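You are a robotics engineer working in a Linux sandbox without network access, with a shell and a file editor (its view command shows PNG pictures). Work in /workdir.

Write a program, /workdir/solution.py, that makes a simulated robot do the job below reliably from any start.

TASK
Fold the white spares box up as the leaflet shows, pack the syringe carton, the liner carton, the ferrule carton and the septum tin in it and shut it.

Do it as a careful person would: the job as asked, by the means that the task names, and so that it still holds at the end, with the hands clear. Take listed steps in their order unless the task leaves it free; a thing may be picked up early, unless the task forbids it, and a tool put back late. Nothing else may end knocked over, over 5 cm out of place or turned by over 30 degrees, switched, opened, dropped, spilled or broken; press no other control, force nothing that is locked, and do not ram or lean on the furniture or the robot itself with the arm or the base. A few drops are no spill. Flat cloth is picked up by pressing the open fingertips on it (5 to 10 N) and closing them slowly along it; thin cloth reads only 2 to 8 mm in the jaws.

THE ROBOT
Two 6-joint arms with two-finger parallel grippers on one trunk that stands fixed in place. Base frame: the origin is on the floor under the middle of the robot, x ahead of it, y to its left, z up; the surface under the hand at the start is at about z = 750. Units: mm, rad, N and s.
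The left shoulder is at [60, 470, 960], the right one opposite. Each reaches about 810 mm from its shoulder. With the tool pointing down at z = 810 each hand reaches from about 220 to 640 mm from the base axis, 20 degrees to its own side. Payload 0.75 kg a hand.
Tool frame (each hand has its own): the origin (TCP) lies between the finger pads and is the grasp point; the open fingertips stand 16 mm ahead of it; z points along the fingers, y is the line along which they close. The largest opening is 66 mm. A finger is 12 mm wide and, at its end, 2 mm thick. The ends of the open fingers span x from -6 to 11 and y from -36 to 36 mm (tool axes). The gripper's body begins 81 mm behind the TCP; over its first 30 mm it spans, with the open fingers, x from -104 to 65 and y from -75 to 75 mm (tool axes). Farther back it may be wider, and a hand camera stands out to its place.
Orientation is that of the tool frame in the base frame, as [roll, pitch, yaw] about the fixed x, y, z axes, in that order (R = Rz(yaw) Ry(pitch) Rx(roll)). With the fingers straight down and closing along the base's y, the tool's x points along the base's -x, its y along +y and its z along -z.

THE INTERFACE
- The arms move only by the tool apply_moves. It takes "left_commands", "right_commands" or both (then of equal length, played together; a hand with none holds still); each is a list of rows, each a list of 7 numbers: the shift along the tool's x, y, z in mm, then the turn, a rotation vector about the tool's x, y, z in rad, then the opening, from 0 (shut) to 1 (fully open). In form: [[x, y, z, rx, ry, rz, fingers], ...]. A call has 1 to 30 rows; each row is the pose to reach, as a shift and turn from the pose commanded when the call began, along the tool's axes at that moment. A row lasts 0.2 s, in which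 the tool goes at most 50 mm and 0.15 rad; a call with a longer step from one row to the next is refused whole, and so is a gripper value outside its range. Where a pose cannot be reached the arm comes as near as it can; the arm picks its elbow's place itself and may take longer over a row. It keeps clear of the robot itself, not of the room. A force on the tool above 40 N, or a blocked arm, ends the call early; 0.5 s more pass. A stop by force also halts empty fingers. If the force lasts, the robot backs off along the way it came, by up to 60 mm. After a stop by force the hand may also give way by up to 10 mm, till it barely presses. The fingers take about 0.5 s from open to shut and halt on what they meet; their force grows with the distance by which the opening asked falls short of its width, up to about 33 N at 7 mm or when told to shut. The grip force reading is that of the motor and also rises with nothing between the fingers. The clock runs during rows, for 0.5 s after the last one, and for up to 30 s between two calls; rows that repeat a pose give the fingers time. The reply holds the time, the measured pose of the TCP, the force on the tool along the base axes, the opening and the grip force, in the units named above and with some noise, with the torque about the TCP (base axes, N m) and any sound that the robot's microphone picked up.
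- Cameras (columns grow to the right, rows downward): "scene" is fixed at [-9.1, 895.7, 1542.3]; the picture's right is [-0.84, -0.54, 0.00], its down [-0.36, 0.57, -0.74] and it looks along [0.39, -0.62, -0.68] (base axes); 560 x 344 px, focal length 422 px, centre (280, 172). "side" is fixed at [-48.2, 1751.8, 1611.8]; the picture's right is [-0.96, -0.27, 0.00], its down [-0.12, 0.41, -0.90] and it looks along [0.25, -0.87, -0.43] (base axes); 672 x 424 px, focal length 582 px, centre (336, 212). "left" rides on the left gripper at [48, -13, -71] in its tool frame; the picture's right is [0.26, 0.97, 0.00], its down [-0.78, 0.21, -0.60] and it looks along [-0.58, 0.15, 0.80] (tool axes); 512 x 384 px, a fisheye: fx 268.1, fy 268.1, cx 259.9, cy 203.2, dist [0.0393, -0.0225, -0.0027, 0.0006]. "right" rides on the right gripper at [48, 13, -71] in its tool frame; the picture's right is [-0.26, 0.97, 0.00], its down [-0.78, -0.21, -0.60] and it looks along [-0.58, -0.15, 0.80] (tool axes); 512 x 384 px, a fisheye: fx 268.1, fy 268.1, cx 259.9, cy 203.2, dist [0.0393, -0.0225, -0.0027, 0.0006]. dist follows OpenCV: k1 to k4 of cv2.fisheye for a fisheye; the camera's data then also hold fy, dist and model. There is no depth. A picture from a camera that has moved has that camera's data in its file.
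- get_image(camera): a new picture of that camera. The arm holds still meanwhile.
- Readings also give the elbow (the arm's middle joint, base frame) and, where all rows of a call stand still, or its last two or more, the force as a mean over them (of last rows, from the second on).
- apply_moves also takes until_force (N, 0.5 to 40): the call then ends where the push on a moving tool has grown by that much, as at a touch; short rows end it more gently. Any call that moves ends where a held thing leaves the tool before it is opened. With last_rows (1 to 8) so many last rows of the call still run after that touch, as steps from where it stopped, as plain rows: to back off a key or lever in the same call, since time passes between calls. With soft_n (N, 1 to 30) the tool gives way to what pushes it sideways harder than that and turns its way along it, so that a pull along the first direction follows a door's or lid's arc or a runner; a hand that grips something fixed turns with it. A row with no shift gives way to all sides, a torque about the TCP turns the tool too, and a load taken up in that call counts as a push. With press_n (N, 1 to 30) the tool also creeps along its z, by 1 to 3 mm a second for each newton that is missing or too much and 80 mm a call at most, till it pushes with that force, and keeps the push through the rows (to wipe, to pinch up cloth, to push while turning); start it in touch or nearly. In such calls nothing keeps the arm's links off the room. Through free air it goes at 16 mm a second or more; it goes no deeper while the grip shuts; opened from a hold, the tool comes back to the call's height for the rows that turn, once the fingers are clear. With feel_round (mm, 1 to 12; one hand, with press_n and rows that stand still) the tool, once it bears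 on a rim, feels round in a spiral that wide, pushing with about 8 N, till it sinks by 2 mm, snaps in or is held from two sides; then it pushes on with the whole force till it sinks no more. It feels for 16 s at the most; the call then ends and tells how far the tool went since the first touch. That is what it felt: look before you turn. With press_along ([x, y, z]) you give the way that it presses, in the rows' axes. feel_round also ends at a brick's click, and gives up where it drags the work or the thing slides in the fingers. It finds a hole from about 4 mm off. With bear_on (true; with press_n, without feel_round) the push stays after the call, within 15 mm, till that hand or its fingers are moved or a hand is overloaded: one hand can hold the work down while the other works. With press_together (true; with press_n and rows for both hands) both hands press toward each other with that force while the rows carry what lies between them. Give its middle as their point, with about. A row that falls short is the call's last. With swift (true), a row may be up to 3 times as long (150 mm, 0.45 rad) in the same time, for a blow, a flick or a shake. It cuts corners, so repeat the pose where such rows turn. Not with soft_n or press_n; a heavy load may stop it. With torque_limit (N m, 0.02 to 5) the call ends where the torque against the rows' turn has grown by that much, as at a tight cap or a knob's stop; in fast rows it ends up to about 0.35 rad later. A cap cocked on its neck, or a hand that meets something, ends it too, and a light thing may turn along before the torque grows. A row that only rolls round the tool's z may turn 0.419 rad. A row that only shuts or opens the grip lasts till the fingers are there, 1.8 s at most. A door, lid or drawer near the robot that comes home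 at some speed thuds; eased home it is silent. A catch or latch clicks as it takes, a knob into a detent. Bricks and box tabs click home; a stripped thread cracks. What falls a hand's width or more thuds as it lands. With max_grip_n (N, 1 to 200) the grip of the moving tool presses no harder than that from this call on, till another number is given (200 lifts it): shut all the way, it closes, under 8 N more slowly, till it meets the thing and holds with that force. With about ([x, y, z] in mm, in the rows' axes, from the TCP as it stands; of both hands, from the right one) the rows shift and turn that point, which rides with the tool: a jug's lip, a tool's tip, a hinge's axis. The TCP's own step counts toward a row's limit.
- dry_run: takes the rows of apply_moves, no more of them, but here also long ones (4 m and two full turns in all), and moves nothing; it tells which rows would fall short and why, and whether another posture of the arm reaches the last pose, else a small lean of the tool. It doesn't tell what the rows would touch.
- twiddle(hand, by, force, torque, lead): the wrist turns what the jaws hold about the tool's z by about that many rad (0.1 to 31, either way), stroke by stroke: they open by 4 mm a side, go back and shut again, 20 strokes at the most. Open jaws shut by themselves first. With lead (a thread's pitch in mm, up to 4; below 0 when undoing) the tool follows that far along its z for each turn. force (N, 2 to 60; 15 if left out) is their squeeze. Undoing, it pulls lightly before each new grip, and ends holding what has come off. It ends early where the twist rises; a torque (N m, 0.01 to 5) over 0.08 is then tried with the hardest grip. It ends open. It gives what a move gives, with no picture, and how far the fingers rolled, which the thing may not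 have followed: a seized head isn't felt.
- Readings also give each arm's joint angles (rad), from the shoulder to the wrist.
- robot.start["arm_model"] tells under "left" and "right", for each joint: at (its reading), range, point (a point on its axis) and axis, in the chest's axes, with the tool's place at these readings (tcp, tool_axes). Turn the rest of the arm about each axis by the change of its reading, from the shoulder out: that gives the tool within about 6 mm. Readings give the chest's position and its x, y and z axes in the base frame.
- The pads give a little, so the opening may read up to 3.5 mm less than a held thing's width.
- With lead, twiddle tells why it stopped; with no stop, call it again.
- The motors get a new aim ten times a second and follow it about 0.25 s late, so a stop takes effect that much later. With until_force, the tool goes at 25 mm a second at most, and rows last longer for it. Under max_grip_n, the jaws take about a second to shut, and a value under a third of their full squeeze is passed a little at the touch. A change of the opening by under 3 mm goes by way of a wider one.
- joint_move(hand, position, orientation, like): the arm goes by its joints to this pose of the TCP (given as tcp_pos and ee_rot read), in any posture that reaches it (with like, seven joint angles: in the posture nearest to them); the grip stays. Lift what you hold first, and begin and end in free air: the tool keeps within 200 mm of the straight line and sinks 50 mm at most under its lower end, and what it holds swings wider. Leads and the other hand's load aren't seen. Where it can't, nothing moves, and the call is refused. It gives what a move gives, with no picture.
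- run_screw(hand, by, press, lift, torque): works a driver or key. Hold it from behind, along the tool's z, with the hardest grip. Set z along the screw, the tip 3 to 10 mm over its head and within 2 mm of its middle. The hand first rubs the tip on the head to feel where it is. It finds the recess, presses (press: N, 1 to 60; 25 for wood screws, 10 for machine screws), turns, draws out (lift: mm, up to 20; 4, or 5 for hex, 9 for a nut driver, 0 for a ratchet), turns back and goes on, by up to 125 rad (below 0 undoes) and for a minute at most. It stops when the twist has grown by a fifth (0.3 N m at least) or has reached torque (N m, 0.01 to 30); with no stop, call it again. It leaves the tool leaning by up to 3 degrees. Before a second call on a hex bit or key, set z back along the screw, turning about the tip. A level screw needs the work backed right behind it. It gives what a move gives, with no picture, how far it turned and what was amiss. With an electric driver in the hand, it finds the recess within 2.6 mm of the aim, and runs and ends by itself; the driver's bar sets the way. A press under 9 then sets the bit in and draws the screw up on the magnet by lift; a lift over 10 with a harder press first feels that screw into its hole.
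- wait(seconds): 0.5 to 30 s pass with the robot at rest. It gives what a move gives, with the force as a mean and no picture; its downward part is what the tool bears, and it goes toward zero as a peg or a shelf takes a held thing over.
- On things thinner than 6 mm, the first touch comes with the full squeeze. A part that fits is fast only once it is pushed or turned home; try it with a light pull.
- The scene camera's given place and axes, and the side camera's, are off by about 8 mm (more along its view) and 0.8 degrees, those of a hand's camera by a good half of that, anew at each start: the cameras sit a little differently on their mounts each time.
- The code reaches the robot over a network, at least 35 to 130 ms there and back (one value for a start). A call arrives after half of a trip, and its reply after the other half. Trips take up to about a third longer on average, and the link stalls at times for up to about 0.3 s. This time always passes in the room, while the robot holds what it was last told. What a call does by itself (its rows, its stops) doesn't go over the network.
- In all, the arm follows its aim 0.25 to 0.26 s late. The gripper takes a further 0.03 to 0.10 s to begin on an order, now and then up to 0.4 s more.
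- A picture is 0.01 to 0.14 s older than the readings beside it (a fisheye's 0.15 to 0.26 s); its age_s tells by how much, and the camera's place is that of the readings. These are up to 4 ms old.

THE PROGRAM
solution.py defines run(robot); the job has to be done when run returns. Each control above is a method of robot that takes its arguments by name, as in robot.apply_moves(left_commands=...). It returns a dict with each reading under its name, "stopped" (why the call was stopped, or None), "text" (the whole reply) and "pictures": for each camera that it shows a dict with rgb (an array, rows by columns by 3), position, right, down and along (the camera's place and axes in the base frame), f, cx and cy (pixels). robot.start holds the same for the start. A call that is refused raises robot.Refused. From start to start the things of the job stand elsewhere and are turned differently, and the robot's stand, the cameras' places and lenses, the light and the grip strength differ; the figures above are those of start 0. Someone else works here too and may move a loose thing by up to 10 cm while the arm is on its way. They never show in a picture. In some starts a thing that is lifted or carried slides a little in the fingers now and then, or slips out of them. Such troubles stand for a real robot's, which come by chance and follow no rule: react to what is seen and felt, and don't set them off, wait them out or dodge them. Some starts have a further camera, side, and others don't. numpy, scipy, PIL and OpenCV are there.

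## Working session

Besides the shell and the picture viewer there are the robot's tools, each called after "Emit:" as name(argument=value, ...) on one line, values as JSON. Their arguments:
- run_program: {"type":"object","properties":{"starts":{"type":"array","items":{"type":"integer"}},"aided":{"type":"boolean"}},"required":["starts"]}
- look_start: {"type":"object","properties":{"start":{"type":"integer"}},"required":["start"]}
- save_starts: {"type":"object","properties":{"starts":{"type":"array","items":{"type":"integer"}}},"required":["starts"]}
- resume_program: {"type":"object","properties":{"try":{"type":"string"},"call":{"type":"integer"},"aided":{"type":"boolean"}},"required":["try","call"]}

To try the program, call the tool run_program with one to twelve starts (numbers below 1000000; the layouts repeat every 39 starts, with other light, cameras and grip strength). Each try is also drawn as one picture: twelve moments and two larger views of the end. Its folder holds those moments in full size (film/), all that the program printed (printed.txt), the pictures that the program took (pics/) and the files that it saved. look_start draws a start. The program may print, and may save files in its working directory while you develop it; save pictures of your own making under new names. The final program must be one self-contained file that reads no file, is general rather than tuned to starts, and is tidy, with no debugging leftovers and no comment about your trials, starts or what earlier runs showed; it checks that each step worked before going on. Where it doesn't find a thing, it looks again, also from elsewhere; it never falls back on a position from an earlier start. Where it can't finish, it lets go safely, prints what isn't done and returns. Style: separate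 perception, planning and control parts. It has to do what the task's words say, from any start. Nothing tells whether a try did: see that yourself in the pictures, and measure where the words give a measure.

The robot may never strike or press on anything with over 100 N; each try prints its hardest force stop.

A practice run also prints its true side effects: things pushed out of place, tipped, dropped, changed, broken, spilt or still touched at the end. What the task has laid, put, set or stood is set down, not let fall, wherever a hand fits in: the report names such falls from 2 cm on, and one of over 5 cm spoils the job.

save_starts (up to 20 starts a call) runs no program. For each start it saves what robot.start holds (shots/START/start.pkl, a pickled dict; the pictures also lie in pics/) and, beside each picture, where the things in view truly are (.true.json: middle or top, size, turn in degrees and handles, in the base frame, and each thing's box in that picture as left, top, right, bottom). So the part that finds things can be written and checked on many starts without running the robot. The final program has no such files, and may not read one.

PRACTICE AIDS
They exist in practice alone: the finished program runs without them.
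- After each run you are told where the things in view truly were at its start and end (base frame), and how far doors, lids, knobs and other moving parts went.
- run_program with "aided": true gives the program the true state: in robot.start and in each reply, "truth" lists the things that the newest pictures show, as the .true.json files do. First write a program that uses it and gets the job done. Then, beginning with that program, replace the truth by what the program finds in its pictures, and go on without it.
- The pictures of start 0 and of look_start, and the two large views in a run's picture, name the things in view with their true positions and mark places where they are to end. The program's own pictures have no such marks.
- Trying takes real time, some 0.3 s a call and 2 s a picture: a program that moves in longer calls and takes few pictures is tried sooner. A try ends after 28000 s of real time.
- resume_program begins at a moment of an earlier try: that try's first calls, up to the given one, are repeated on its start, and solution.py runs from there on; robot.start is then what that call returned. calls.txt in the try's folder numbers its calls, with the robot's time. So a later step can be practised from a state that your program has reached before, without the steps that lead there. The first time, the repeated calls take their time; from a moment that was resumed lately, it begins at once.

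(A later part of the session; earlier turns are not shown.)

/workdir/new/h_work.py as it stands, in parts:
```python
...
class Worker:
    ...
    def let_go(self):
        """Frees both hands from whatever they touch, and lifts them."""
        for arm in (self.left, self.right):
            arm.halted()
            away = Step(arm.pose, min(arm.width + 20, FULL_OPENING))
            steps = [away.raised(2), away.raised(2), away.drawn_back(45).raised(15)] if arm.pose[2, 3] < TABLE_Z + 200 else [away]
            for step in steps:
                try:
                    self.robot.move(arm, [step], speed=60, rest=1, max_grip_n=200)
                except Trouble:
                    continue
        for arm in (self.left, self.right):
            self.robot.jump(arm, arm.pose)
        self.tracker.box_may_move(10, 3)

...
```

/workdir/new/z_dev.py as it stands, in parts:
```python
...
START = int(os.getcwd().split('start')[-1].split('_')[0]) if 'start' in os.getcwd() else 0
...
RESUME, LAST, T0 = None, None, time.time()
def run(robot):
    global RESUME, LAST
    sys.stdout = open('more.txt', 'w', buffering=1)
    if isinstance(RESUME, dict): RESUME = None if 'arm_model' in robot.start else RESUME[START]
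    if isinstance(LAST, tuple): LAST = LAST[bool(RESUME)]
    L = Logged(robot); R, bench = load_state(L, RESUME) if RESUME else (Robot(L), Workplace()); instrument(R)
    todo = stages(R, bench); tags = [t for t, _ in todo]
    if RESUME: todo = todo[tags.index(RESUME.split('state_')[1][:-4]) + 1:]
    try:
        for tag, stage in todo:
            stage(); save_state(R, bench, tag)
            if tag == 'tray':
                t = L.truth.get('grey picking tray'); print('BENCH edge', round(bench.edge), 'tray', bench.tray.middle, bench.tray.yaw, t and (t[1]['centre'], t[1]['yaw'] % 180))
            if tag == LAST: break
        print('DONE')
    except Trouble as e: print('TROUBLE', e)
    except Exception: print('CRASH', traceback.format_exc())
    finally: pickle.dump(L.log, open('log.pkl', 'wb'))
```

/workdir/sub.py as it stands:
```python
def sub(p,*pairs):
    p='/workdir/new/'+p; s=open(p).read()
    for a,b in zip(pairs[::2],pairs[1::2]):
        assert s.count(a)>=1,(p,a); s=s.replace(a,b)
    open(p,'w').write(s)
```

```bash
cd /workdir; cat new/g_arm.py new/j_lid.py
```

```text
# =====================================================================================
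# Control: true poses become rows, with the joints' lag and the wanted push allowed for
# =====================================================================================

class Arm:
    """One arm. Friction keeps each joint short of its command, by an amount that is learnt on the way."""

    GIVE = vec(0, 1 / 520e3, 1 / 450e3, 0, 0, 0)    # rad per N mm

    def __init__(self, start, side, chain, eye):
        self.side, self.chain, self.eye = side, chain, eye
        self.read(start)
        self.command = chain.forward(self.q)
        self.aim = Step(self.pose, FULL_OPENING)
        self.q_aim, self.way, self.learnt = self.q.copy(), np.zeros(6), np.zeros((2, 6))
        self.load = None        # the outline of what it carries, in the tool's frame

    def read(self, reply):
        T = pose(Rotation.from_euler("xyz", reply[self.side + "_ee_rot"]).as_matrix(), reply[self.side + "_tcp_pos"])
        rough = np.array(reply[self.side + "_joint angles"])[Chain.USED]
        fine = self.chain.inverse(T, rough)
        self.q = fine if fine is not None and np.abs(fine - rough).max() < 0.02 else rough
        self.width = reply[self.side + "_grip_width"]
        self.squeeze = reply[self.side + "_gripper_force"]
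        self.force, self.torque = (np.array(reply[self.side + key]) for key in ("_wrist_force", "_wrist_torque"))

    @property
    def pose(self):
        return self.eye.tool(self.q)

    def halted(self):
        """After a stop the commanded pose is the measured one."""
        self.command, self.q_aim, self.aim = self.chain.forward(self.q), self.q, Step(self.pose, self.aim.opening)

    def _shares(self):
        return np.array([1 + self.way, 1 - self.way]) / 2

    def lag(self, q):
        """By how much (rad) each joint stays off its command, for the way in which it last moved."""
        weight = self.eye.loads(q)[0]
        usual = np.array([[-2.5, 4, -6, -3, 0, -3], [2.2, 6.5 * weight, 8, 3, 6, 3]]) / 1000
        return ((usual + self.learnt) * self._shares()).sum(0)

    def bend(self, q, step):
        """By how much (rad) the joints must be aimed beyond a step for the tool to push down there."""
        return -step.push * self.chain.jacobian(q, apply(step.T, TIP * Z))[2] * self.GIVE

    def learn(self, gain):
        self.learnt += gain * self._shares() * np.clip(self.q - self.q_aim, -0.015, 0.015)

    def posture(self, T):
        """The joints for a pose, with the wrist bent the usual way if its limits allow; None out of reach."""
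        q = self.eye.joints(T, np.zeros(6))
        if q is None:
            return None
        flipped = self.eye.joints(T, q * (1, 1, 1, 1, -1, 1) - np.pi * np.sign(q) * (0, 0, 0, 1, 0, 1))
        return max((wrap(p, 2 * np.pi) for p in (q, flipped)), key=lambda p: min(self.chain.margin(p), 0.5) + 0.2 * (p[4] > 0))

    def sample(self, steps, speed, turn):
        """Steps for single rows, at speed mm and turn degrees a second at the most."""
        rows, last = [], self.aim
        for step in steps:
            opening = last.opening if step.opening is None else step.opening
            move = to_six(inv(last.T) @ step.T)
            shift = np.linalg.norm(step.T[:3, 3] - last.T[:3, 3]) + 0.4 * abs(step.push - last.push)
            seconds = max(shift / speed, np.degrees(np.linalg.norm(move[3:])) / turn)
            n = max(1, int(np.ceil(seconds / 0.2 - 1e-6)))
            rows += [Step(blend(last.T, step.T, t), opening if opening == 0 else last.opening + t * (opening - last.opening),
                          last.push + t * (step.push - last.push)) for t in np.arange(1, n + 1) / n]
            last = rows[-1]
        return rows

    def commands(self, steps):
        """The poses to command and the openings, one for each step."""
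        planned, q = [], self.q_aim
        for step in steps:
            q = self.eye.joints(step.T, q)
            if self.chain.margin(q) < 0.01:
                raise Trouble(f"the {self.side} arm cannot reach {step.T[:3, 3].round()}")
            planned.append(q)
        out = []
        for step, q in zip(steps, planned):
            self.way = np.clip(self.way + (q - self.q_aim) / 0.0015, -1, 1)
            if step.push > 2:
                self.way[1] = 1
            out.append((self.chain.forward(q - self.lag(q) + self.bend(q, step)), step.opening))
            self.q_aim, self.aim = q, step
        return out


class Robot:
    """Both arms and their cameras."""

    def __init__(self, robot):
        self.robot = robot
        chains = {side: Chain(robot.start, side) for side in ("left", "right")}
        self.tracker = Tracker(chains)
        self.arms = {side: Arm(robot.start, side, chains[side], self.tracker.eyes[side]) for side in chains}
        self.left, self.right = self.arms["left"], self.arms["right"]
        self.reply, self.clicks = robot.start, 0

    def _took(self, reply):
        self.reply = reply
        self.clicks += sum(line.count("click") for line in reply["text"].split("\n") if line.startswith("heard"))
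        for arm in self.arms.values():
            arm.read(reply)

    def _play(self, plans, carrying=False, **options):
        """Sends each arm's commanded poses, in calls of at most 30 rows. Card that leaves the jaws ends a call,
        and the rest is then sent anew; that is trouble only while something is carried."""
        length = max(len(p) for p in plans.values())
        rows = self._rows({arm: p + p[-1:] * (length - len(p)) for arm, p in plans.items()})
        while True:
            total = len(next(iter(rows.values())))
            n = -(-total // -(-total // 30))
            call = {arm.side + "_commands": [[*map(float, to_six(inv(arm.command) @ T)), float(np.clip(w / FULL_OPENING, 0, 1))]
                                             for T, w in r[:n]] for arm, r in rows.items()}
            self._took(self.robot.apply_moves(**call, **options))
            stopped = self.reply["stopped"]
            if stopped and (carrying or "left the tool" not in stopped or any(arm.load is not None for arm in plans)):
                for arm in self.arms.values():
                    arm.halted()
                raise Trouble(stopped)
            if stopped:
                n = max(0, int(re.search(r"row (\d+)", stopped + " row 1").group(1)) - 2)
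                for arm in self.arms.values():
                    rows.setdefault(arm, [(arm.command, arm.aim.opening)] * total)
                    arm.command = arm.chain.forward(arm.q)
                rows = self._rows({arm: r[n:] for arm, r in rows.items()})
                continue
            for arm, r in rows.items():
                arm.command = r[n - 1][0]
            for line in self.reply["text"].split("\n"):
                if "out of reach" in line:
                    raise Trouble(line)
            if n == total:
                break
            rows = {arm: r[n:] for arm, r in rows.items()}
        for arm in plans:
            arm.q_aim = arm.chain.inverse(arm.chain.forward(arm.q_aim), arm.q)

    @staticmethod
    def _rows(plans):
        """Splits commanded poses into steps that are short enough for a row."""
        rows = {arm: [] for arm in plans}
        for k in range(len(next(iter(plans.values())))):
            before = {arm: p[k - 1][0] if k else arm.command for arm, p in plans.items()}
            moves = [to_six(inv(before[arm]) @ p[k][0]) for arm, p in plans.items()]
            n = int(max(max(np.linalg.norm(m[:3]) / 46, np.linalg.norm(m[3:]) / 0.14) for m in moves)) + 1
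            for arm, p in plans.items():
                rows[arm] += [(blend(before[arm], p[k][0], t), p[k][1]) for t in np.arange(1, n + 1) / n]
        return rows

    def move(self, arm, steps, speed=150, turn=35, rest=0, **options):
        self.move_both({arm: steps}, speed, turn, rest, **options)

    def move_both(self, paths, speed=150, turn=35, rest=0, late=False, **options):
        """With late, the fingers get their orders a row later, and so keep in step with the slower arm."""
        plans = {}
        for arm, steps in paths.items():
            rows = arm.sample(steps, speed, turn)
            if late:
                rows = [Step(now.T, before.opening, now.push) for before, now in zip([arm.aim] + rows, rows)] + rows[-1:]
            plans[arm] = arm.commands(rows + rows[-1:] * rest)
        self._play(plans, **options)

    def travel(self, arm, steps, speed=200, turn=38, rest=1, **options):
        """A move that ends in free air, where the joints' lag shows."""
        self.move(arm, steps, speed, turn, rest, **options)
        arm.learn(0.5)

    def go(self, arm, step):
        """Goes to a step through free air, over the box."""
        panels = NAMES if arm.load is None else ("floor", "front", "top", "side_l", "side_r")
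        self.travel(arm, way_through_air(arm, step, box_points(self.tracker.poses(), panels)), speed=220, turn=40)

    def press(self, arm, step, force, push):
        """Pushes down on something, harder until the force is felt. step gives the step for a push."""
        self.move(arm, [step(push)], speed=25, rest=1)
        for _ in range(4):
            if arm.force[2] > force - 2:
                break
            push += min(force - arm.force[2], 8)
            self.move(arm, [step(push)], speed=25, rest=1)
        return push

    def open(self, arm, opening, rest=2):
        """Moves the fingers alone."""
        self.move(arm, [Step(arm.aim.T, opening, arm.aim.push)], rest=rest)

    def wait(self, seconds):
        self._took(self.robot.wait(seconds=seconds))

    def jump(self, arm, T):
        """Goes to a pose by the joints, which also makes the commanded pose known."""
        q = arm.eye.joints(T, arm.q)
        arm.command = arm.chain.forward(q)
        self._took(self.robot.joint_move(hand=arm.side, position=arm.command[:3, 3].tolist(),
                                         orientation=Rotation.from_matrix(arm.command[:3, :3]).as_euler("xyz").tolist(),
                                         like=np.insert(q, 2, 0.0).tolist()))
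        arm.q_aim, arm.aim = q, Step(T, arm.aim.opening)

    def picture(self, arm):
        return View(self.robot.get_image(camera=arm.side)["pictures"][arm.side])

    def shot(self, arm):
        view = self.picture(arm)
        return Shot(view, self.tracker.camera(view, arm.side, arm.q))


class Lid(Folder):
    """The right hand holds the box by its front wall while the left one raises the back, creases the lid and shuts it."""

    def pin_box(self):
        def on_ridge(x, z, push=0.0):
            return Crease(self.floor, "front", -1, along=-55).step(xz(x, z), SLANT, 0.5, push=push)

        if not self.right.aim.push:
            self.bring_to(self.bench.place_for_lid(), 25)
            self.robot.go(self.right, on_ridge(20, 110))
            self.robot.travel(self.right, [on_ridge(-15, 64)], speed=80)
            self.robot.move(self.right, [on_ridge(-15, 53, 15)], speed=25, rest=1)

    def unpin_box(self):
        self.robot.move(self.right, [self.right.aim.raised(12), self.right.aim.raised(30).drawn_back(40)], speed=80)

    def see(self, **folds):
        self.look(self.left, lambda: self.in_box((0, 215, 260), (0, -0.4, -1), Y), **folds)

    def square_ear(self, name):
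        """The back wall only stands upright if the ears are out of its way."""
        def turn():
            self.pin_box()
            self.roll(name, 160, 5, 95)

        self.until(lambda: self.look_at_ear(name) > 88, turn, 3, "turn a back ear in")

    def lift_by_flap(self):
        arm, robot = self.left, self.robot
        upright = ({"back": 45, "lid": 30, "flap": 20}, {"back": 88, "lid": 35, "flap": 0})
        resting = {"back": 44, "lid": 16, "flap": 20}

        def pinch():
            self.pin_box()
            self.pinch("flap")

        self.pin_box()
        if self.angle("back") > 6:
            grip = self.take("flap", lambda grip: [grip.step()] + grip.path(*upright))
            steps = grip.path(*upright)
        else:
            self.until(lambda: self.look_at_flap("flap", 60) > self.RAISED, pinch, 8, "lift the lid's flap")
            self.pin_box()
            self.fork(self.crease("flap", range(-20, 51, 10))())
            grip = Grip.taken(self.floor, {**self.tracker.angles(), "back": 0, "lid": 0, "flap": 90 + self.FORK_TILT}, "flap", arm.aim.T)
            steps = grip.path({"flap": 88}, {"back": 5, "lid": 18, "flap": 67}, *upright)
        robot.move(arm, steps, speed=80, turn=20, rest=1, carrying=True)
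        robot.wait(4)
        robot.move(arm, Grip(grip.floor, upright[1], "flap", grip.held).path(resting), speed=80, turn=25, rest=1)
        for name, angle in resting.items():
            self.tracker.expect(name, angle, 5)
        self.release(arm, 30)

    def raise_back(self):
        def raised():
            self.see(back=(40, 25, 12, 0), lid=(12, 0), flap=(20, 45))
            return self.angle("back") > 33

        for name in ("ear_lb", "ear_rb"):
            self.square_ear(name)
        self.until(raised, self.lift_by_flap, 4, "raise the back wall", act_first=True)

    def fold_wing(self, name):
        tops = iter((160, 163, 166, 168))

        def folded():
            self.see(**{name: (90, 75, 60, 40, 20, 0), "flap": (-5, 15)})
            return self.angle(name) > 86

        def fold():
            self.pin_box()
            self.roll(name, next(tops), 5, 92)

        self.until(folded, fold, 4, "fold a wing in", act_first=True)

    def fold_flap(self):
        """The flap is to stay springy, for it holds the lid shut by pressing on the front wall."""
        def folded():
            self.see(flap=(55, 40, 20, 0))
            return self.angle("flap") > 44

        def fold():
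            self.pin_box()
            back = self.angle("back")
            bent, resting = {"back": back - 15, "flap": 100}, {"back": back, "flap": 55}
            grip = self.take("flap", lambda grip: [grip.step()] + grip.path(bent))
            self.robot.move(self.left, grip.path(bent), rest=1)
            self.robot.wait(3)
            self.robot.move(self.left, Grip(grip.floor, {**grip.angles, **bent}, "flap", grip.held).path(resting))
            self.tracker.expect("flap", 55, 5)
            self.release(self.left, 30)

        self.until(folded, fold, 3, "fold the lid's flap", act_first=True)

    def fold_wings_and_flap(self):
        for name in ("wing_l", "wing_r"):
            self.fold_wing(name)
        self.fold_flap()
        self.unpin_box()
        self.park(self.right)

    def close(self):
        """The left hand pushes the back up and the lid over from behind; the right hand backs the box,
        tucks the flap in behind the front wall and presses the lid down."""
        left, right, robot = self.left, self.right, self.robot
        self.look(left, lambda: self.in_box((0, -20, 215), -Z, Y))
        plan = Closing(self.floor, self.tracker.angles())
        if min(self.bench.ease(right, [plan.in_front(-62, 56)]), self.bench.ease(left, plan.pushing_up())) < 0.2:
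            self.bring_to(self.bench.place_for_closing())
            plan = Closing(self.floor, self.tracker.angles())
        robot.go(right, plan.in_front(-110, 100, 45))
        robot.travel(right, [plan.in_front(-100, 42, 45)], speed=80)
        robot.travel(right, [plan.in_front(-86.5, 42, 45)], speed=40)
        steps = plan.pushing_up()
        robot.go(left, steps[0])
        robot.move(left, steps[1:-2], speed=65, rest=1)
        robot.move(left, steps[-2:], speed=40, turn=15, rest=1)
        robot.move(right, [plan.in_front(-125, 55), plan.in_front(-130, 100)], speed=80, rest=1)
        robot.travel(right, [plan.on_flap(64, self.angle("flap"), 8)], speed=60)
        robot.move(right, [plan.on_flap(64, 70), plan.in_front(-75, 86), plan.in_front(-62, 82)], speed=25, rest=1)
        for y, z, tilt in ((-61, 72, 33), (-62, 63, 27)):
            robot.move_both({right: [plan.in_front(y, z)], left: [plan.behind(84, 35, tilt)]}, speed=15, turn=10, rest=1)
        robot.move(right, [plan.in_front(-85, 68), plan.in_front(-100, 100)], speed=40)
        robot.move(left, [plan.behind(84, 35, 20), plan.behind(83, 35, 17)], speed=40, turn=15, rest=1)
        robot.move(right, [plan.in_front(-66, 80)], speed=60)
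        robot.move(right, [plan.in_front(-66, 56, push=9)], speed=25, rest=2)
        robot.move(left, [plan.behind(83, 35, 25), plan.behind(100, 40, 35), plan.behind(110, 140, 35)], speed=50, turn=20)
        robot.move(right, [plan.in_front(-66, 68), plan.in_front(-110, 130)], speed=40)

    def shut(self):
        def is_shut():
            self.robot.wait(4)
            self.tracker.expect("back", 88, 3)
            self.tracker.expect("lid", 93, 3)
            self.look(self.left, lambda: self.in_box((0, 40, 230), (-0.25, 0, -1), Y), 8.0,
                      back=(88, 50), lid=(93, 75, 50, 25), flap=(85, 55))
            return self.angle("back") > 82 and self.angle("back") + self.angle("lid") > 176

        self.until(is_shut, self.close, 4, "shut the lid", act_first=True)
```

```bash
cd /workdir; python3 - <<'E'
from sub import sub
sub('z_dev.py', "None if 'arm_model' in robot.start else RESUME[START]", "None if robot.start['clock'] < 1 else RESUME[START]")
sub('h_work.py', ", max_grip_n=200)", ")")
E
cat new/k_pack.py; ./mk "RESUME={3:'/workdir/runs/079_start3/state_ears.pkl',21:'/workdir/runs/079_start21/state_ears.pkl',2:'/workdir/runs/079_start2/state_ears.pkl'}"
```

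```text
# =====================================================================================
# Control: packing
# =====================================================================================

class Packer(Worker):
    """The left hand lays the things into the box; the right hand brings it those that lie out of its reach."""

    def __init__(self, robot, bench):
        super().__init__(robot, bench)
        self.places = {}

    def plan(self, thing):
        return Packing(self.bench, self.tracker.poses(), [patch for other, patch in self.places.items() if other is not thing])

    def is_in_box(self, thing):
        return thing in self.places and self.plan(thing).inside.holds(self.places[thing], -4)

    def survey(self, thing):
        """Looks for a thing all over the bench, and notes where the others lie."""
        stands = [(self.right, x, y) for x, y in ((400, -120), (380, -260), (460, -200), (330, -20), (330, -380))]
        stands += [(self.left, x, y) for x, y in ((400, 90), (420, 220), (480, 130), (330, 300), (450, 420))]
        self.places.pop(thing, None)
        misfits = dict.fromkeys(self.places, 3.0)
        for arm, x, y in stands:
            self.park(self.left if arm is self.right else self.right)
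            self.robot.go(arm, Step(tool_pose((x, y, 940 if y < 150 else 990), (-0.1, 0, -1), Y), FULL_OPENING))
            shot = self.robot.shot(arm)
            for other in THINGS:
                fit = find_thing(shot, other, self.bench)
                if fit and fit[1] < misfits.get(other, np.inf) and not self.is_in_box(other):
                    self.places[other], misfits[other] = fit
            if misfits.get(thing, np.inf) < 4 and len(self.places) == len(THINGS):
                return
        if thing not in self.places:
            raise Trouble(f"the {thing.name} was not found")

    def sight(self, arm, thing):
        """Notes where the hand's camera shows a thing; tells whether it shows all of it."""
        fit = find_thing(self.robot.shot(arm), thing, self.bench)
        if fit is None:
            self.places.pop(thing, None)
            raise Trouble(f"the {thing.name} is no longer where it was")
        old, new = self.places.get(thing), fit[0]
        if old:
            new.yaw = old.yaw + (0 if thing.is_round else wrap(new.yaw - old.yaw, 180))
        self.places[thing] = new
        return fit[1] < 3.5

    def pick(self, arm, thing, hold, turn):
        """Takes a thing up; False if it was found to lie otherwise than planned for."""
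        robot, planned = self.robot, self.places[thing]
        for height in (70, 50, 90):
            before = self.places[thing]
            robot.go(arm, hold.step(before, turn, FULL_OPENING).raised(height))
            whole, now = self.sight(arm, thing), self.places[thing]
            if np.linalg.norm(now.middle - planned.middle) > 30 or abs(now.yaw - planned.yaw) > 15 or np.any(now.size != planned.size):
                return False
            if whole and np.linalg.norm(now.middle - before.middle) < 10:
                break
        around = hold.around(now, turn, 7)
        robot.travel(arm, [around.raised(28)], speed=120)
        robot.move(arm, [around], speed=50, rest=1)
        robot.open(arm, 0)
        if abs(arm.width + 1.5 - hold.width) > 4:
            raise Trouble(f"no hold on the {thing.name}")
        arm.load = apply(inv(around.T), now.outline(False))
        robot.move(arm, [Step(around.T, 0).raised(34)], speed=90)
        return True

    def set_down(self, arm, hold, turn, place):
        self.robot.travel(arm, [hold.step(place, turn, 0).raised(mm) for mm in (arm.aim.T[2, 3] - hold.step(place, turn, 0).T[2, 3], 24)], speed=70)
        self.robot.move(arm, [Step(hold.step(place, turn, 0).T, 0, 3)], speed=30, rest=1)
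        arm.load = None
        self.robot.open(arm, hold.width + 5)
        self.robot.move(arm, [Step(arm.aim.T, hold.width + 5).raised(mm) for mm in (24, 75)], speed=90)

    def transfer(self, arm, thing, goal):
        """Takes a thing to the place that goal gives. Should that go wrong with the thing in hand, it is put back."""
        origin = self.places[thing]
        merit, hold, taking, setting = self.plan(thing).transfer(arm, thing, origin, goal())
        if merit < -0.5:
            raise Trouble(f"the {arm.side} arm cannot get at the {thing.name}")
        self.park(self.right if arm is self.left else self.left)
        if not self.pick(arm, thing, hold, taking):
            return False
        try:
            if arm is self.left:
                self.look(arm, lambda: hold.step(goal(), setting, 0).raised(68))
            else:
                self.robot.go(arm, hold.step(goal(), setting, 0).raised(40))
            self.set_down(arm, hold, setting, goal())
        except Trouble:
            self.put_back(arm, thing, hold, taking)
            raise
        self.places[thing] = goal()
        return True

    def put_back(self, arm, thing, hold, turn):
        try:
            if arm.load is not None and arm.width > hold.width - 8:
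                self.robot.go(arm, hold.step(self.places[thing], turn, 0).raised(40))
                self.set_down(arm, hold, turn, self.places[thing])
            else:
                self.places.pop(thing)
        finally:
            arm.load = None

    def lay_in(self, thing):
        def slot():
            return self.plan(thing).slot(thing, self.places[thing].size)

        for _ in range(5):
            if thing not in self.places:
                self.survey(thing)
            plan, origin = self.plan(thing), self.places[thing]
            if plan.transfer(self.left, thing, origin, slot())[0] > 0.25 or origin.middle[1] > 130:
                if self.transfer(self.left, thing, slot):
                    return
            else:
                spot = plan.handover((self.right, self.left), thing, origin)
                self.transfer(self.right, thing, lambda: spot)

    def see_inside(self):
        """Looks into the box and notes the things that lie there."""
        self.look(self.left, lambda: self.in_box((0, 0, 150), (-0.3, 0, -1), Y))
        shot = self.robot.shot(self.left)
        for thing in THINGS:
            fit = find_thing(shot, thing, self.bench)
            if fit and self.plan(thing).inside.distance(fit[0].corners()).min() < 0:
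                self.places[thing] = fit[0]
            elif self.is_in_box(thing):
                del self.places[thing]

    def pack(self):
        def packed(thing):
            self.see_inside()
            return self.is_in_box(thing)

        def distance(thing):
            return np.linalg.norm(self.places[thing].middle - self.left.chain.shoulder[:2]) if thing in self.places else np.inf

        self.until(lambda: self.places, lambda: self.survey(THINGS[0]), 2, "find the things to pack")
        for thing in sorted(THINGS, key=distance):
            self.until(lambda: packed(thing), lambda: self.lay_in(thing), 5, f"pack the {thing.name}", act_first=True)
        for thing in THINGS:
            if not self.is_in_box(thing):
                self.until(lambda: packed(thing), lambda: self.lay_in(thing), 3, f"pack the {thing.name}")
ok
```

Emit:
resume_program(try="079_start3", call=217, aided=true)

```text
start 3: the program ran to its end; ended at 770 s after 203 calls; force stops 0; side effects: none; picture: runs/080_start3/film.png
truly, at the start (base frame, mm): white spares box middle [389.0, 211.0, 751.0], turned -4.0 degrees; syringe carton middle [431.0, -115.0, 764.0], turned -83.0 degrees; white spares box inside top [389.0, 213.0, 753.0], turned -4.0 degrees; liner carton middle [350.0, -112.0, 763.0], turned -88.0 degrees; ferrule carton middle [264.0, -87.0, 763.0], turned -81.0 degrees; septum tin middle [271.0, -173.0, 764.0], turned -85.0 degrees; white spares box front wall middle [381.0, 103.0, 751.0], turned to -0.0 degrees (shut 90.0, open 0.0); white spares box left front ear middle [264.0, 112.0, 751.0], turned to -0.0 degrees (shut 90.0, open 0.0); white spares box wall top middle [379.0, 74.0, 751.0], turned to -0.0 degrees (shut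 90.0, open 0.0); white spares box left side middle [271.0, 219.0, 751.0], turned to 0.0 degrees (shut 90.0, open 0.0); white spares box inner wall middle [377.0, 44.0, 751.0], turned to -0.0 degrees (shut 90.0, open 0.0); grey picking tray middle [343.0, -122.0, 756.0], turned -85.0 degrees; white spares box right front ear middle [499.0, 96.0, 751.0], turned to -0.0 degrees (shut 90.0, open 0.0); white spares box right side middle [507.0, 204.0, 751.0], turned to 0.0 degrees (shut 90.0, open 0.0); white spares box back wall middle [396.0, 319.0, 751.0], turned to -0.0 degrees (shut 90.0, open 0.0); white spares box left back ear middle [278.0, 327.0, 751.0], turned to 0.0 degrees (shut 90.0, open 0.0)
truly, at the end (base frame, mm): white spares box middle [382.0, 221.0, 752.0], turned -6.0 degrees; syringe carton middle [431.0, -115.0, 764.0], turned -83.0 degrees; white spares box inside top [382.0, 222.0, 753.0], turned -6.0 degrees; liner carton middle [350.0, -112.0, 763.0], turned -88.0 degrees; ferrule carton middle [264.0, -87.0, 763.0], turned -81.0 degrees; septum tin middle [271.0, -173.0, 764.0], turned -85.0 degrees; white spares box left front ear middle [306.0, 141.0, 782.0], turned to 73.9 degrees (shut 90.0, open 0.0); white spares box front wall middle [371.0, 113.0, 752.0], turned to 1.4 degrees (shut 90.0, open 0.0); white spares box right back ear middle [467.0, 299.0, 787.0], turned to 73.4 degrees (shut 90.0, open 0.0); white spares box wall top middle [368.0, 83.0, 753.0], turned to 7.7 degrees (shut 90.0, open 0.0); white spares box inner wall middle [365.0, 55.0, 760.0], turned to 3.6 degrees (shut 90.0, open 0.0); white spares box right front ear middle [449.0, 134.0, 788.0], turned to 88.6 degrees (shut 90.0, open 0.0); white spares box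 right side middle [484.0, 210.0, 776.0], turned to 65.9 degrees (shut 90.0, open 0.0); white spares box back wall middle [393.0, 328.0, 752.0], turned to -0.0 degrees (shut 90.0, open 0.0); white spares box left back ear middle [323.0, 304.0, 782.0], turned to 92.1 degrees (shut 90.0, open 0.0); white spares box left side middle [287.0, 230.0, 778.0], turned to 81.4 degrees (shut 90.0, open 0.0)
truly, parts that move: white spares box front wall turns from 90 (shut) to 0 (open) degrees: -0 at the start, -0 to 2.6 on the way, 1.4 at the end; white spares box left front ear turns from 90 (shut) to 0 (open) degrees: -0 at the start, -11.3 to 160.5 on the way, 73.9 at the end; white spares box wall top turns from 90 (shut) to 0 (open) degrees: -0 at the start, -0.1 to 7.7 on the way, 7.7 at the end; white spares box left side turns from 90 (shut) to 0 (open) degrees: 0 at the start, 0 to 141.7 on the way, 81.4 at the end; white spares box inner wall turns from 90 (shut) to 0 (open) degrees: -0 at the start, -0 to 3.6 on the way, 3.6 at the end; white spares box right front ear turns from 90 (shut) to 0 (open) degrees: -0 at the start, -14.8 to 160.6 on the way, 88.6 at the end; white spares box right side turns from 90 (shut) to 0 (open) degrees: 0 at the start, 0 to 143.4 on the way, 65.9 at the end; white spares box back wall turns from 90 (shut) to 0 (open) degrees: -0 at the start, -1.9 to 0.5 on the way, -0 at the end
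```

```bash
cd /workdir; W=170 KEEPR='s/xxx//' ./tr 080 3 217 300; grep -E "Trying|TROUBLE|CRASH" runs/080_start3/more.txt
```

```text
218 415s go L(107,0.3,97.1 w39.9 g0 F-1) R(-58,-532.1,202.6 w66.1 g0 F-0) | 406,298,1,y-1 sl=78 sr=80 f=1 wl=1 wr=1 lf=85 lb=85 rf=84 rb=73 
219 SEE look l ok 27 0.91 0.2s at 403,302,y-1 d(-3,4,y0)
220 417s take L(97,0.6,39.6 w26.0 g0 F5) R(-55,-534.0,202.5 w66.1 g0 F-0) | 406,298,1,y-1 
221 418s take L(97,0.5,39.0 w1.8 g27 F8) | 404,298,0,y-1 
222 420s slide L(76,-81.1,39.6 w1.8 g27 F0) | 382,232,1,y-10 
223 422s release L(96,1.6,40.5 w21.8 g0 F-0) R(39,-466.4,204.0 w66.1 g0 F0) | 382,232,1,y-10 f=0 
224 423s release L(108,0.4,100.9 w21.8 g0 F-6) | 382,232,1,y-10 
225 427s go L(11,0.2,130.4 w65.8 g0 F-2) | 382,232,1,y-10 
226 SEE look l ok 31 0.87 0.3s at 381,236,y-10 d(-1,4,y0)
227 430s go L(9,129.5,169.8 w65.8 g0 F-2) R(39,-467.0,203.4 w66.1 g0 F1) | 382,232,1,y-10 
228 434s go L(8,129.6,170.1 w65.8 g0 F-2) R(-16,-241.6,150.3 w66.1 g0 F5) | 382,232,1,y-10 
229 SEE look r ok 39 0.96 0.2s at 380,235,y-10 d(-2,3,y-0)
230 436s go R(-15,-208.4,85.1 w66.1 g0 F5) | 382,232,1,y-10 
231 SEE look r ok 27 0.93 0.1s at 380,235,y-10 d(-2,3,y0)
232 440s go L(-24,11.8,92.5 w20.4 g0 F-3) R(-15,-207.4,86.3 w66.1 g0 F4) | 382,232,1,y-10 
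233 441s make_ready L(-25,10.8,12.5 w20.4 g0 F4) | 382,232,1,y-10 
234 443s make_ready L(-25,11.6,6.3 w19.6 g0 F21) R(-14,-206.8,86.6 w66.1 g0 F4) | 382,232,0,y-10 
235 445s scoop L(-25,11.7,6.3 w19.0 g0 F22) R(-15,-182.5,29.0 w56.1 g0 F6) | 382,232,0,y-10 
236 446s scoop L(-25,11.7,6.2 w19.0 g0 F21) R(-15,-182.7,21.1 w55.7 g0 F10) | 382,232,0,y-10 
237 448s scoop L(-25,11.9,6.1 w19.2 g0 F19) R(-13,-170.7,21.3 w56.3 g1 F19) | 383,232,0,y-10 
238 449s scoop L(-25,12.6,6.0 w18.9 g0 F22) R(-12,-170.1,22.4 w57.2 g3 F-6) | 383,232,0,y-10 f=1 
239 452s scoop L(-24,14.9,6.2 w19.5 g0 F21) R(-14,-102.8,108.3 w56.0 g0 F2) | 384,235,0,y-9 f=0 t=8 i=3 
240 455s wait L(-24,14.6,6.3 w19.5 g0 F19) R(-15,-101.9,109.0 w56.0 g0 F2) | 384,235,0,y-9 
241 457s crease_and_leave L(-24,14.5,6.3 w19.5 g0 F20) R(-17,-141.3,75.7 w56.0 g0 F-7) | 384,234,0,y-9 
242 459s crease_and_leave L(-24,14.5,6.3 w19.5 g0 F21) R(-17,-192.5,151.8 w56.0 g0 F-6) | 384,234,0,y-9 
243 460s crease_and_leave L(-27,12.9,91.1 w20.1 g0 F-8) R(-16,-193.4,152.0 w56.0 g0 F-5) | 381,235,0,y-9 
244 463s go L(-0,-94.5,173.4 w66.2 g0 F-3) R(-16,-193.9,152.2 w56.0 g0 F-5) | 381,235,0,y-9 
245 SEE look l ok 26 0.85 1.2s at 378,236,y-9 d(-3,1,y-0) f31/0!! t0/8!!
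246 470s go L(105,0.6,97.0 w40.4 g0 F-2) R(-16,-196.0,153.4 w56.0 g0 F-4) | 381,235,0,y-9 
247 SEE look l ok 27 0.94 0.2s at 378,239,y-10 d(-3,4,y-1) f31/0?!! t0/8!!
248 472s take L(97,-0.1,39.3 w26.3 g0 F4) R(-15,-198.4,153.7 w56.0 g0 F-4) | 381,235,0,y-9 
249 473s take L(97,-0.4,39.1 w2.0 g27 F6) | 379,236,0,y-10 sr=81 
250 475s slide L(84,-7.3,41.5 w2.0 g27 F-4) | 365,232,2,y-10 
251 477s release L(99,-0.2,42.6 w21.8 g0 F-6) R(2,-192.0,155.1 w56.0 g0 F-4) | 365,232,1,y-10 
252 478s release L(106,0.6,101.7 w21.8 g0 F-7) | 365,232,1,y-10 
253 481s go L(10,-0.1,130.8 w65.7 g0 F-1) R(2,-192.1,156.1 w56.0 g0 F-3) | 365,232,1,y-10 
254 SEE look l ok 28 0.88 0.2s at 363,234,y-10 d(-2,2,y-0) f31/0!! t0/8!!
255 484s go L(10,129.9,170.1 w65.7 g0 F-1) R(1,-191.6,156.5 w56.0 g0 F-3) | 365,232,1,y-10 
256 487s go R(-56,-245.6,151.6 w65.9 g0 F-4) | 365,232,1,y-10 
257 SEE look r ok 34 0.93 0.2s at 363,235,y-10 d(-2,3,y-0) f31/0?!! t0/8!!
258 489s go L(9,129.9,170.1 w65.7 g0 F-2) R(-55,-211.4,93.2 w65.9 g0 F5) | 365,232,1,y-10 
259 SEE look r ok 21 0.81 0.2s at 363,235,y-10 d(-2,3,y-0) f31/0!! t0/8!!
260 492s go L(-25,12.6,92.6 w19.7 g0 F-3) | 365,232,1,y-10 
261 494s make_ready L(-25,12.6,10.8 w19.7 g0 F4) | 365,232,1,y-10 
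262 496s make_ready L(-25,11.3,6.8 w19.2 g0 F21) | 366,231,0,y-10 
263 497s sweep L(-25,11.3,6.8 w19.3 g0 F21) R(-54,-197.1,52.7 w0.0 g21 F7) | 366,231,0,y-10 
264 501s sweep L(-24,11.4,6.7 w19.0 g0 F21) R(-55,-69.2,62.1 w50.2 g0 F6) | 366,231,0,y-10 
265 502s bend_over L(-24,11.4,6.7 w18.9 g0 F21) R(-55,-67.6,59.1 w45.1 g0 F6) | 366,231,0,y-10 lf=86 
266 503s bend_over L(-24,11.4,6.7 w18.9 g0 F21) R(-56,-72.9,50.5 w30.4 g0 F-6) | 366,231,0,y-10 lf=92 
267 504s bend_over L(-24,11.4,6.7 w18.9 g0 F20) R(-56,-75.4,48.7 w19.4 g0 F-9) | 366,231,0,y-10 
268 506s bend_over L(-24,11.3,6.7 w18.9 g0 F20) R(-52,-79.6,33.8 w23.4 g26 F4) | 366,230,0,y-10 sl=83 lf=80 
269 508s shut_wall L(-26,11.1,52.4 w19.9 g0 F5) R(-51,-80.2,33.7 w20.9 g2 F0) | 356,235,2,y-4 sl=86 f=2 b=-2 lf=83 lb=84 STOP stopped in row 3 (right hand): the held thin
270 510s shut_wall L(-25,12.2,76.9 w19.9 g0 F-8) R(-54,-79.3,34.6 w20.9 g0 F-1) | 346,240,1,y-1 b=0 lf=82 
271 511s go L(-23,10.6,78.8 w49.9 g0 F2) R(-54,-78.9,35.0 w17.5 g2 F-1) | 338,249,1,y2 sl=87 f=3 b=-1 lf=77 STOP stopped in row 2 (right hand): the held thing left the to
272 514s go L(50,-68.5,88.7 w50.0 g0 F0) R(-54,-78.5,35.4 w17.6 g2 F-1) | 338,249,1,y2 lf=78 
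273 515s shut_wall L(48,-68.3,64.8 w50.0 g0 F4) R(-54,-78.3,35.6 w17.5 g1 F-1) | 338,249,1,y2 
274 517s shut_wall L(48,-73.5,31.0 w47.8 g0 F4) R(-54,-78.2,35.9 w17.5 g1 F-1) | 338,249,1,y2 sl=86 
275 518s shut_wall L(50,-75.2,17.1 w39.7 g0 F4) R(-54,-78.1,36.2 w17.3 g1 F-1) | 340,246,1,y0 sr=73 f=2 lf=80 rf=73 
276 520s shut_wall L(48,-72.2,11.4 w18.9 g0 F4) R(-54,-78.0,36.3 w17.3 g1 F0) | 342,242,1,y-2 sr=70 lf=83 rf=74 
277 522s shut_wall L(47,-75.8,11.5 w6.6 g0 F2) R(-55,-77.9,36.5 w17.3 g1 F-1) | 346,237,1,y-5 lf=87 rf=82 
278 523s press_home L(48,-76.0,11.5 w6.6 g0 F2) R(-55,-77.3,37.4 w34.5 g0 F-4) | 346,237,1,y-5 sl=81 
279 525s press_home L(48,-76.2,11.8 w6.6 g0 F2) R(-55,-103.9,106.9 w30.2 g0 F-8) | 346,236,1,y-5 
280 526s beside L(48,-76.7,9.4 w12.6 g0 F3) | 346,236,1,y-5 
281 528s press_home L(48,-76.8,9.3 w12.6 g0 F3) R(-53,-66.2,84.9 w0.2 g20 F3) | 346,236,1,y-5 
282 530s press_home L(48,-76.9,9.2 w12.6 g0 F3) R(-54,-69.1,53.4 w0.2 g19 F4) | 346,236,1,y-5 
283 532s press_home L(48,-77.1,9.1 w12.6 g0 F4) R(-55,-70.6,44.6 w0.2 g19 F7) | 340,236,0,y-5 sl=90 sr=65 lf=85 
284 533s press_home L(48,-77.1,9.0 w12.6 g0 F4) R(-55,-67.2,42.5 w0.2 g19 F8) | 340,238,0,y-6 sl=92 sr=64 
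285 535s press_home L(48,-77.3,8.6 w12.7 g1 F3) R(-55,-60.3,41.6 w0.2 g20 F13) | 342,243,0,y-7 f=1 b=0 lf=86 rf=78 
286 536s press_home L(48,-77.3,8.5 w12.7 g0 F3) R(-54,-60.1,41.5 w0.2 g20 F16) | 342,243,0,y-7 
287 537s press_home L(48,-77.3,8.4 w12.7 g0 F2) R(-55,-59.7,41.3 w0.2 g20 F20) | 342,243,0,y-8 rf=77 
288 539s beside L(48,-77.0,8.2 w6.7 g3 F5) R(-54,-59.5,41.2 w0.2 g19 F20) | 343,242,0,y-8 rf=75 
289 541s beside L(48,-77.0,8.0 w10.6 g0 F2) R(-54,-59.3,41.2 w0.2 g20 F20) | 343,242,0,y-8 
290 543s beside L(48,-76.8,7.8 w6.4 g3 F4) R(-54,-59.1,41.3 w0.2 g19 F19) | 343,242,0,y-8 rf=74 
291 544s beside L(48,-77.2,7.8 w10.6 g0 F2) R(-54,-59.0,41.3 w0.2 g19 F18) | 343,242,0,y-8 
292 546s beside L(47,-76.6,6.9 w7.1 g0 F2) R(-54,-58.9,41.2 w0.2 g20 F18) | 347,240,1,y-12 sr=65 rf=89 
293 548s beside L(47,-76.6,6.7 w10.9 g0 F2) R(-54,-58.9,41.2 w0.2 g19 F18) | 347,240,1,y-12 
294 550s beside L(47,-76.6,6.5 w5.9 g0 F2) R(-54,-58.8,41.2 w0.2 g19 F18) | 347,240,1,y-12 
295 551s beside L(47,-76.7,6.4 w11.1 g0 F2) R(-54,-58.7,41.0 w0.2 g20 F18) | 347,240,1,y-12 
296 552s roll_over L(47,-77.0,6.4 w11.1 g0 F1) R(-56,-53.0,51.7 w15.1 g0 F1) | 346,238,0,y-11 sl=86 sr=64 f=2 
297 554s roll_over L(47,-77.1,6.4 w11.1 g0 F2) R(-55,-118.0,116.4 w19.9 g0 F-6) | 346,238,0,y-11 sl=81 lf=82 
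298 556s release L(47,-77.2,6.3 w40.0 g0 F2) R(-55,-118.9,115.7 w19.9 g0 F-6) | 346,238,0,y-11 sr=65 
299 557s release L(78,-74.9,78.4 w40.0 g0 F-2) | 346,238,0,y-11 
300 559s go L(0,-50.5,155.0 w66.0 g0 F-1) R(-54,-119.5,116.5 w19.9 g0 F-6) | 346,238,0,y-11 
Trying again to move the box: no hold on side_r
Trying again to move the box: no hold on side_r
Trying again to move the box: no hold on side_r
Trying again to turn a back ear in: could not move the box
Trying again to turn a back ear in: the left arm has no room for the move
Trying again to turn a back ear in: the left arm has no room for the move
Trying again to turn a back ear in: the left arm has no room for the move
TROUBLE could not turn a back ear in
```

View /workdir/runs/080_start3/film.png

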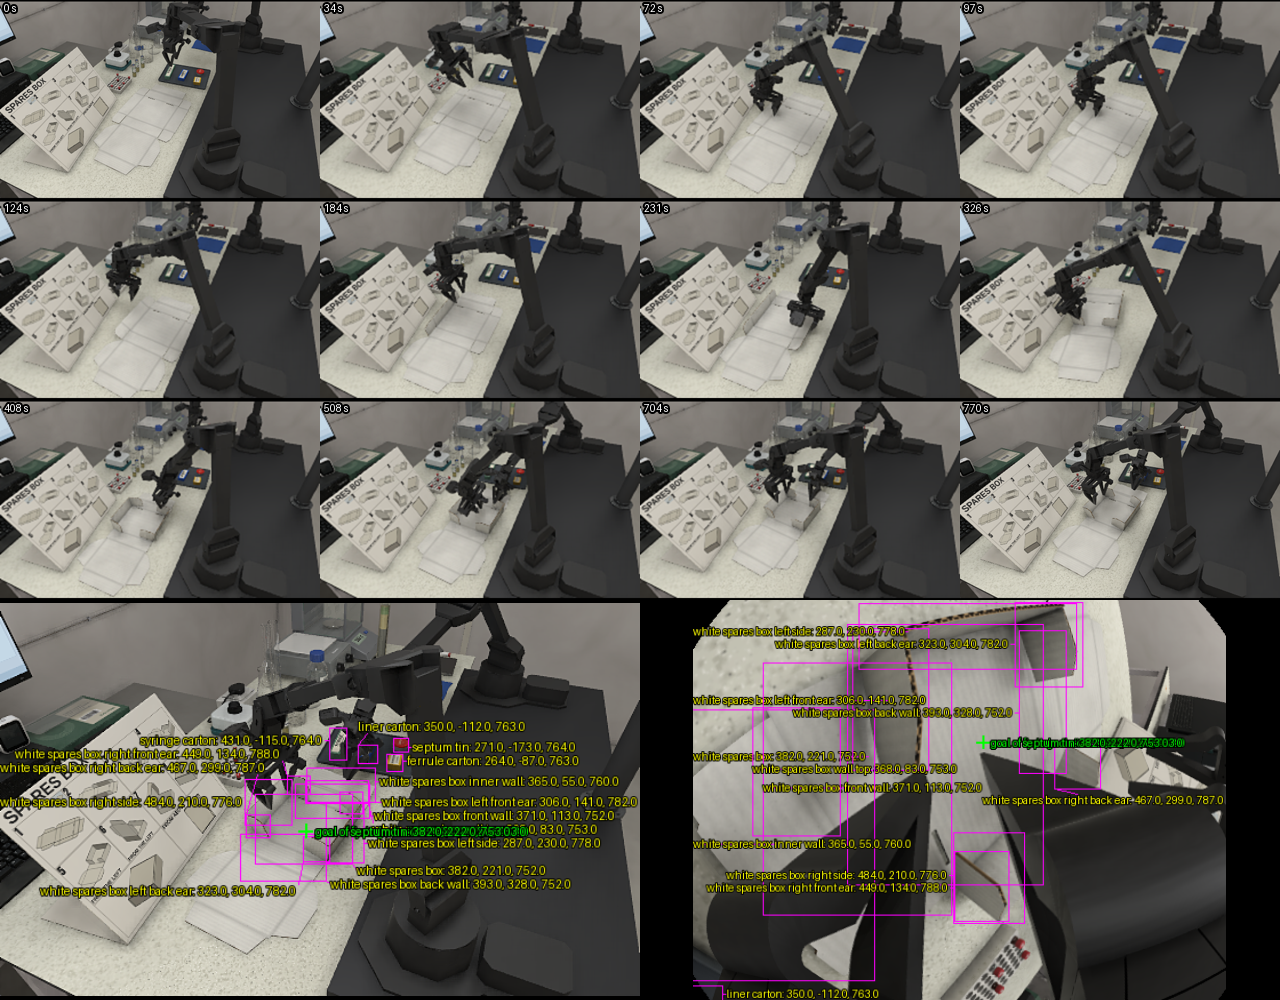

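```bash
cd /workdir; grep -n "CARD\b *=" new/c_model.py; sed -n '/class FrontWall/,/def bend_over/p' new_bak1/i_fold.py | sed -n 1,90p; for s in 3 21 2; do echo == $s; grep -nE "scoop|sweep|lift_" runs/079_start$s/more.txt | head -8 | cut -c1-170; done
```

```text
8:CARD = 2.9          # thickness of the card
class FrontWall(Worker):
    """Both hands: the right one sweeps the front wall up and over, the left one pins the box and shuts the wall."""

    def right_crease(self):
        return Crease(self.floor, "front", -1, along=-55)

    def left_crease(self):
        return Crease(self.floor, "front", -1, along=48, lean=-22)

    def see(self):
        self.look(self.left, lambda: self.in_box((0, -95, 175), -Z, Y), 6.0, front=np.arange(0, 91, 10), top=(0, 20, 40), inner=(0, 30))

    def sweep_path(self):
        """The right hand's steps from under the wall's edge till the inner wall leans over the floor."""
        crease, angle = self.right_crease(), self.angle("front")
        keys = [(a, 103, 0) for a in range(8, 51, 7)] + [(60, 99, 0), (70, 95, 10), (80, 91, 22), (90, 88, 34)]
        steps = [crease.step(crease.on_flap(a, r, 3), SLANT, w, INNER) for a, r, w in keys if a > angle - 10]
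        return steps + [crease.step(xz(x, z), SLANT, w, INNER) for x, z, w in ((-15, 87, 45), (-31, 83, 50))]

    def pin_floor(self):
        def pin(height, push=0.0):
            return self.in_box((-25, 12, CARD + height), (0, -0.42, -1), Y, 20, push=push)

        self.robot.go(self.left, pin(90))
        self.robot.travel(self.left, [pin(7)], speed=100)
        self.robot.press(self.left, lambda push: pin(0, push), 16, 14)

    def scoop(self):
        """Slips the shut fingers along the bench under the flat wall's edge."""
        arm, robot, crease = self.right, self.robot, self.right_crease()
        edge, low = 111.4, 2.4 * sin(-SLANT) - CARD / 2
        robot.travel(arm, [crease.step(xz(edge + 12, 25), SLANT, 0.5), crease.step(xz(edge + 9, 8), SLANT, 0.5)], speed=80)
        for x in (edge + 9, edge - 5):
            robot.move(arm, [crease.step(xz(x, low), SLANT, 0.5, push=6)], speed=25, rest=1)
        robot.move(arm, [crease.step(xz(edge - 7, low + 14), SLANT, 0.5)], speed=20)

    def sweep(self):
        """Sweeps the wall up as far as the right arm reaches; tells whether that is all the way."""
        arm, robot = self.right, self.robot
        self.robot.go(self.left, self.over_box(130, 170))
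        for back, up in ((90, 60), (45, 25)):
            self.look(arm, lambda: Step(self.sweep_path()[0].T, FULL_OPENING).drawn_back(back).raised(up), 1.0)
        self.pin_floor()
        steps = self.sweep_path()
        reached = [step for step in itertools.takewhile(lambda step: self.bench.ease(arm, [step]) > 0.02, steps)]
        if len(reached) < 3:
            raise Trouble("the right arm has no room at the front wall")
        if self.angle("front") < 8:
            self.scoop()
        else:
            robot.travel(arm, [steps[0].drawn_back(25)], speed=80)
        robot.move(arm, reached, speed=70)
        if len(reached) < len(steps):
            robot.wait(3)
            robot.move(arm, reached[::-1][:max(1, len(reached) // 2)] + [steps[0].drawn_back(60).raised(30)], speed=90)
            robot.move(self.left, [self.left.aim.raised(90)])
        return len(reached) == len(steps)

    def bend_over(self):
== 3
233:229 447s go<sweep L(10,129.6,170.2 w65.8 g0 F-2) R(40,-465.6,203.8 w66.1 g0 F-0) | 384,231,1,y-10 
235:231 SEE look<sweep r ok 27 0.85 0.3s at 382,233,y-10 d(-2,2,y-0) t35/0!! i-4/-0!!
237:233 SEE look<sweep r ok 20 0.81 0.3s at 382,234,y-10 d(-2,3,y-0) t35/0!! i-4/-0!!
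239:235 458s pin_floor<sweep L(-25,10.6,10.9 w20.1 g0 F5) | 384,231,1,y-10 
240:236 460s pin_floor<sweep L(-26,12.0,6.6 w19.4 g0 F19) R(-55,-218.5,66.9 w66.1 g0 F5) | 384,230,0,y-10 
241:237 462s scoop<sweep L(-25,12.1,6.5 w19.4 g0 F18) R(-53,-199.6,16.2 w0.0 g22 F16) | 384,230,0,y-10 
242:238 463s scoop<sweep L(-25,12.1,6.5 w19.3 g0 F20) R(-53,-196.2,18.0 w0.0 g21 F29) | 384,230,0,y-10 
243:239 465s scoop<sweep L(-25,12.1,6.4 w19.3 g0 F20) R(-50,-182.5,18.5 w0.0 g21 F29) | 384,230,0,y-10 
== 21
250:247 501s go<sweep L(12,131.8,171.0 w65.9 g0 F-1) R(37,-466.9,208.8 w65.8 g0 F1) | 384,235,1,y-10 wr=0 
252:249 SEE look<sweep r ok 21 0.80 3.6s at 355,234,y-8 d(-29,-1,y2) f12/0!! t38/0!! i36/-0!!
254:251 SEE look<sweep r ok 13 0.72 3.7s at 355,235,y-8 d(-29,-0,y2) f11/0!! t37/0!! i38/-0!!
256:253 SEE look<sweep r ok 5 0.63 3.2s at 374,293,y-14 d(-10,58,y-4) f11/0!! t36/0!! i38/-0!!
258:255 SEE look<sweep r ok 20 0.86 3.2s at 368,241,y-6 d(-16,6,y4) f11/0!! t37/0!! i37/-0!!
260:257 SEE look<sweep r FAIL 4 0.53 3.1s at 368,241,y-6 d(-16,6,y4) f11/0!! t37/0!! i37/-0!!
262:259 SEE look<sweep r ok 14 0.76 3.1s at 361,250,y-8 d(-23,15,y2) f13/0!! t37/0!! i38/-0!!
264:261 SEE look<sweep r FAIL 3 0.47 3.1s at 361,250,y-8 d(-23,15,y2) f13/0!! t37/0!! i38/-0!!
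== 2
326:318 585s go<sweep L(12,129.6,168.6 w65.5 g0 F-2) R(33,-475.5,185.4 w66.0 g0 F0) | 389,238,1,y-10 
328:320 SEE look<sweep r ok 25 0.84 0.2s at 388,236,y-10 d(-1,-2,y0) f9/1!! t40/0!! i36/-0!! lf77/87!!
330:322 SEE look<sweep r ok 10 0.66 3.3s at 388,236,y-10 d(-1,-2,y0) f8/1!! t40/0!! i37/-0!! lf78/87!!
332:324 600s pin_floor<sweep L(-26,11.6,10.9 w19.8 g0 F5) R(-55,-217.4,65.4 w66.0 g0 F4) | 389,238,1,y-10 
333:325 601s pin_floor<sweep L(-26,11.3,6.8 w19.1 g0 F23) R(-56,-217.3,65.4 w66.0 g0 F4) | 390,238,0,y-10 f=0 
334:326 603s sweep<roll_over L(-26,11.3,6.8 w19.0 g0 F25) R(-54,-203.9,27.7 w0.0 g23 F6) | 390,237,0,y-10 
335:327 607s sweep<roll_over L(-26,11.2,6.8 w18.9 g0 F23) R(-56,-68.7,60.6 w49.7 g0 F3) | 390,237,0,y-10 
371:363 676s go<sweep L(10,129.7,169.1 w65.7 g0 F-1) R(-47,-124.0,100.7 w19.7 g0 F-4) | 384,240,1,y-12 
```

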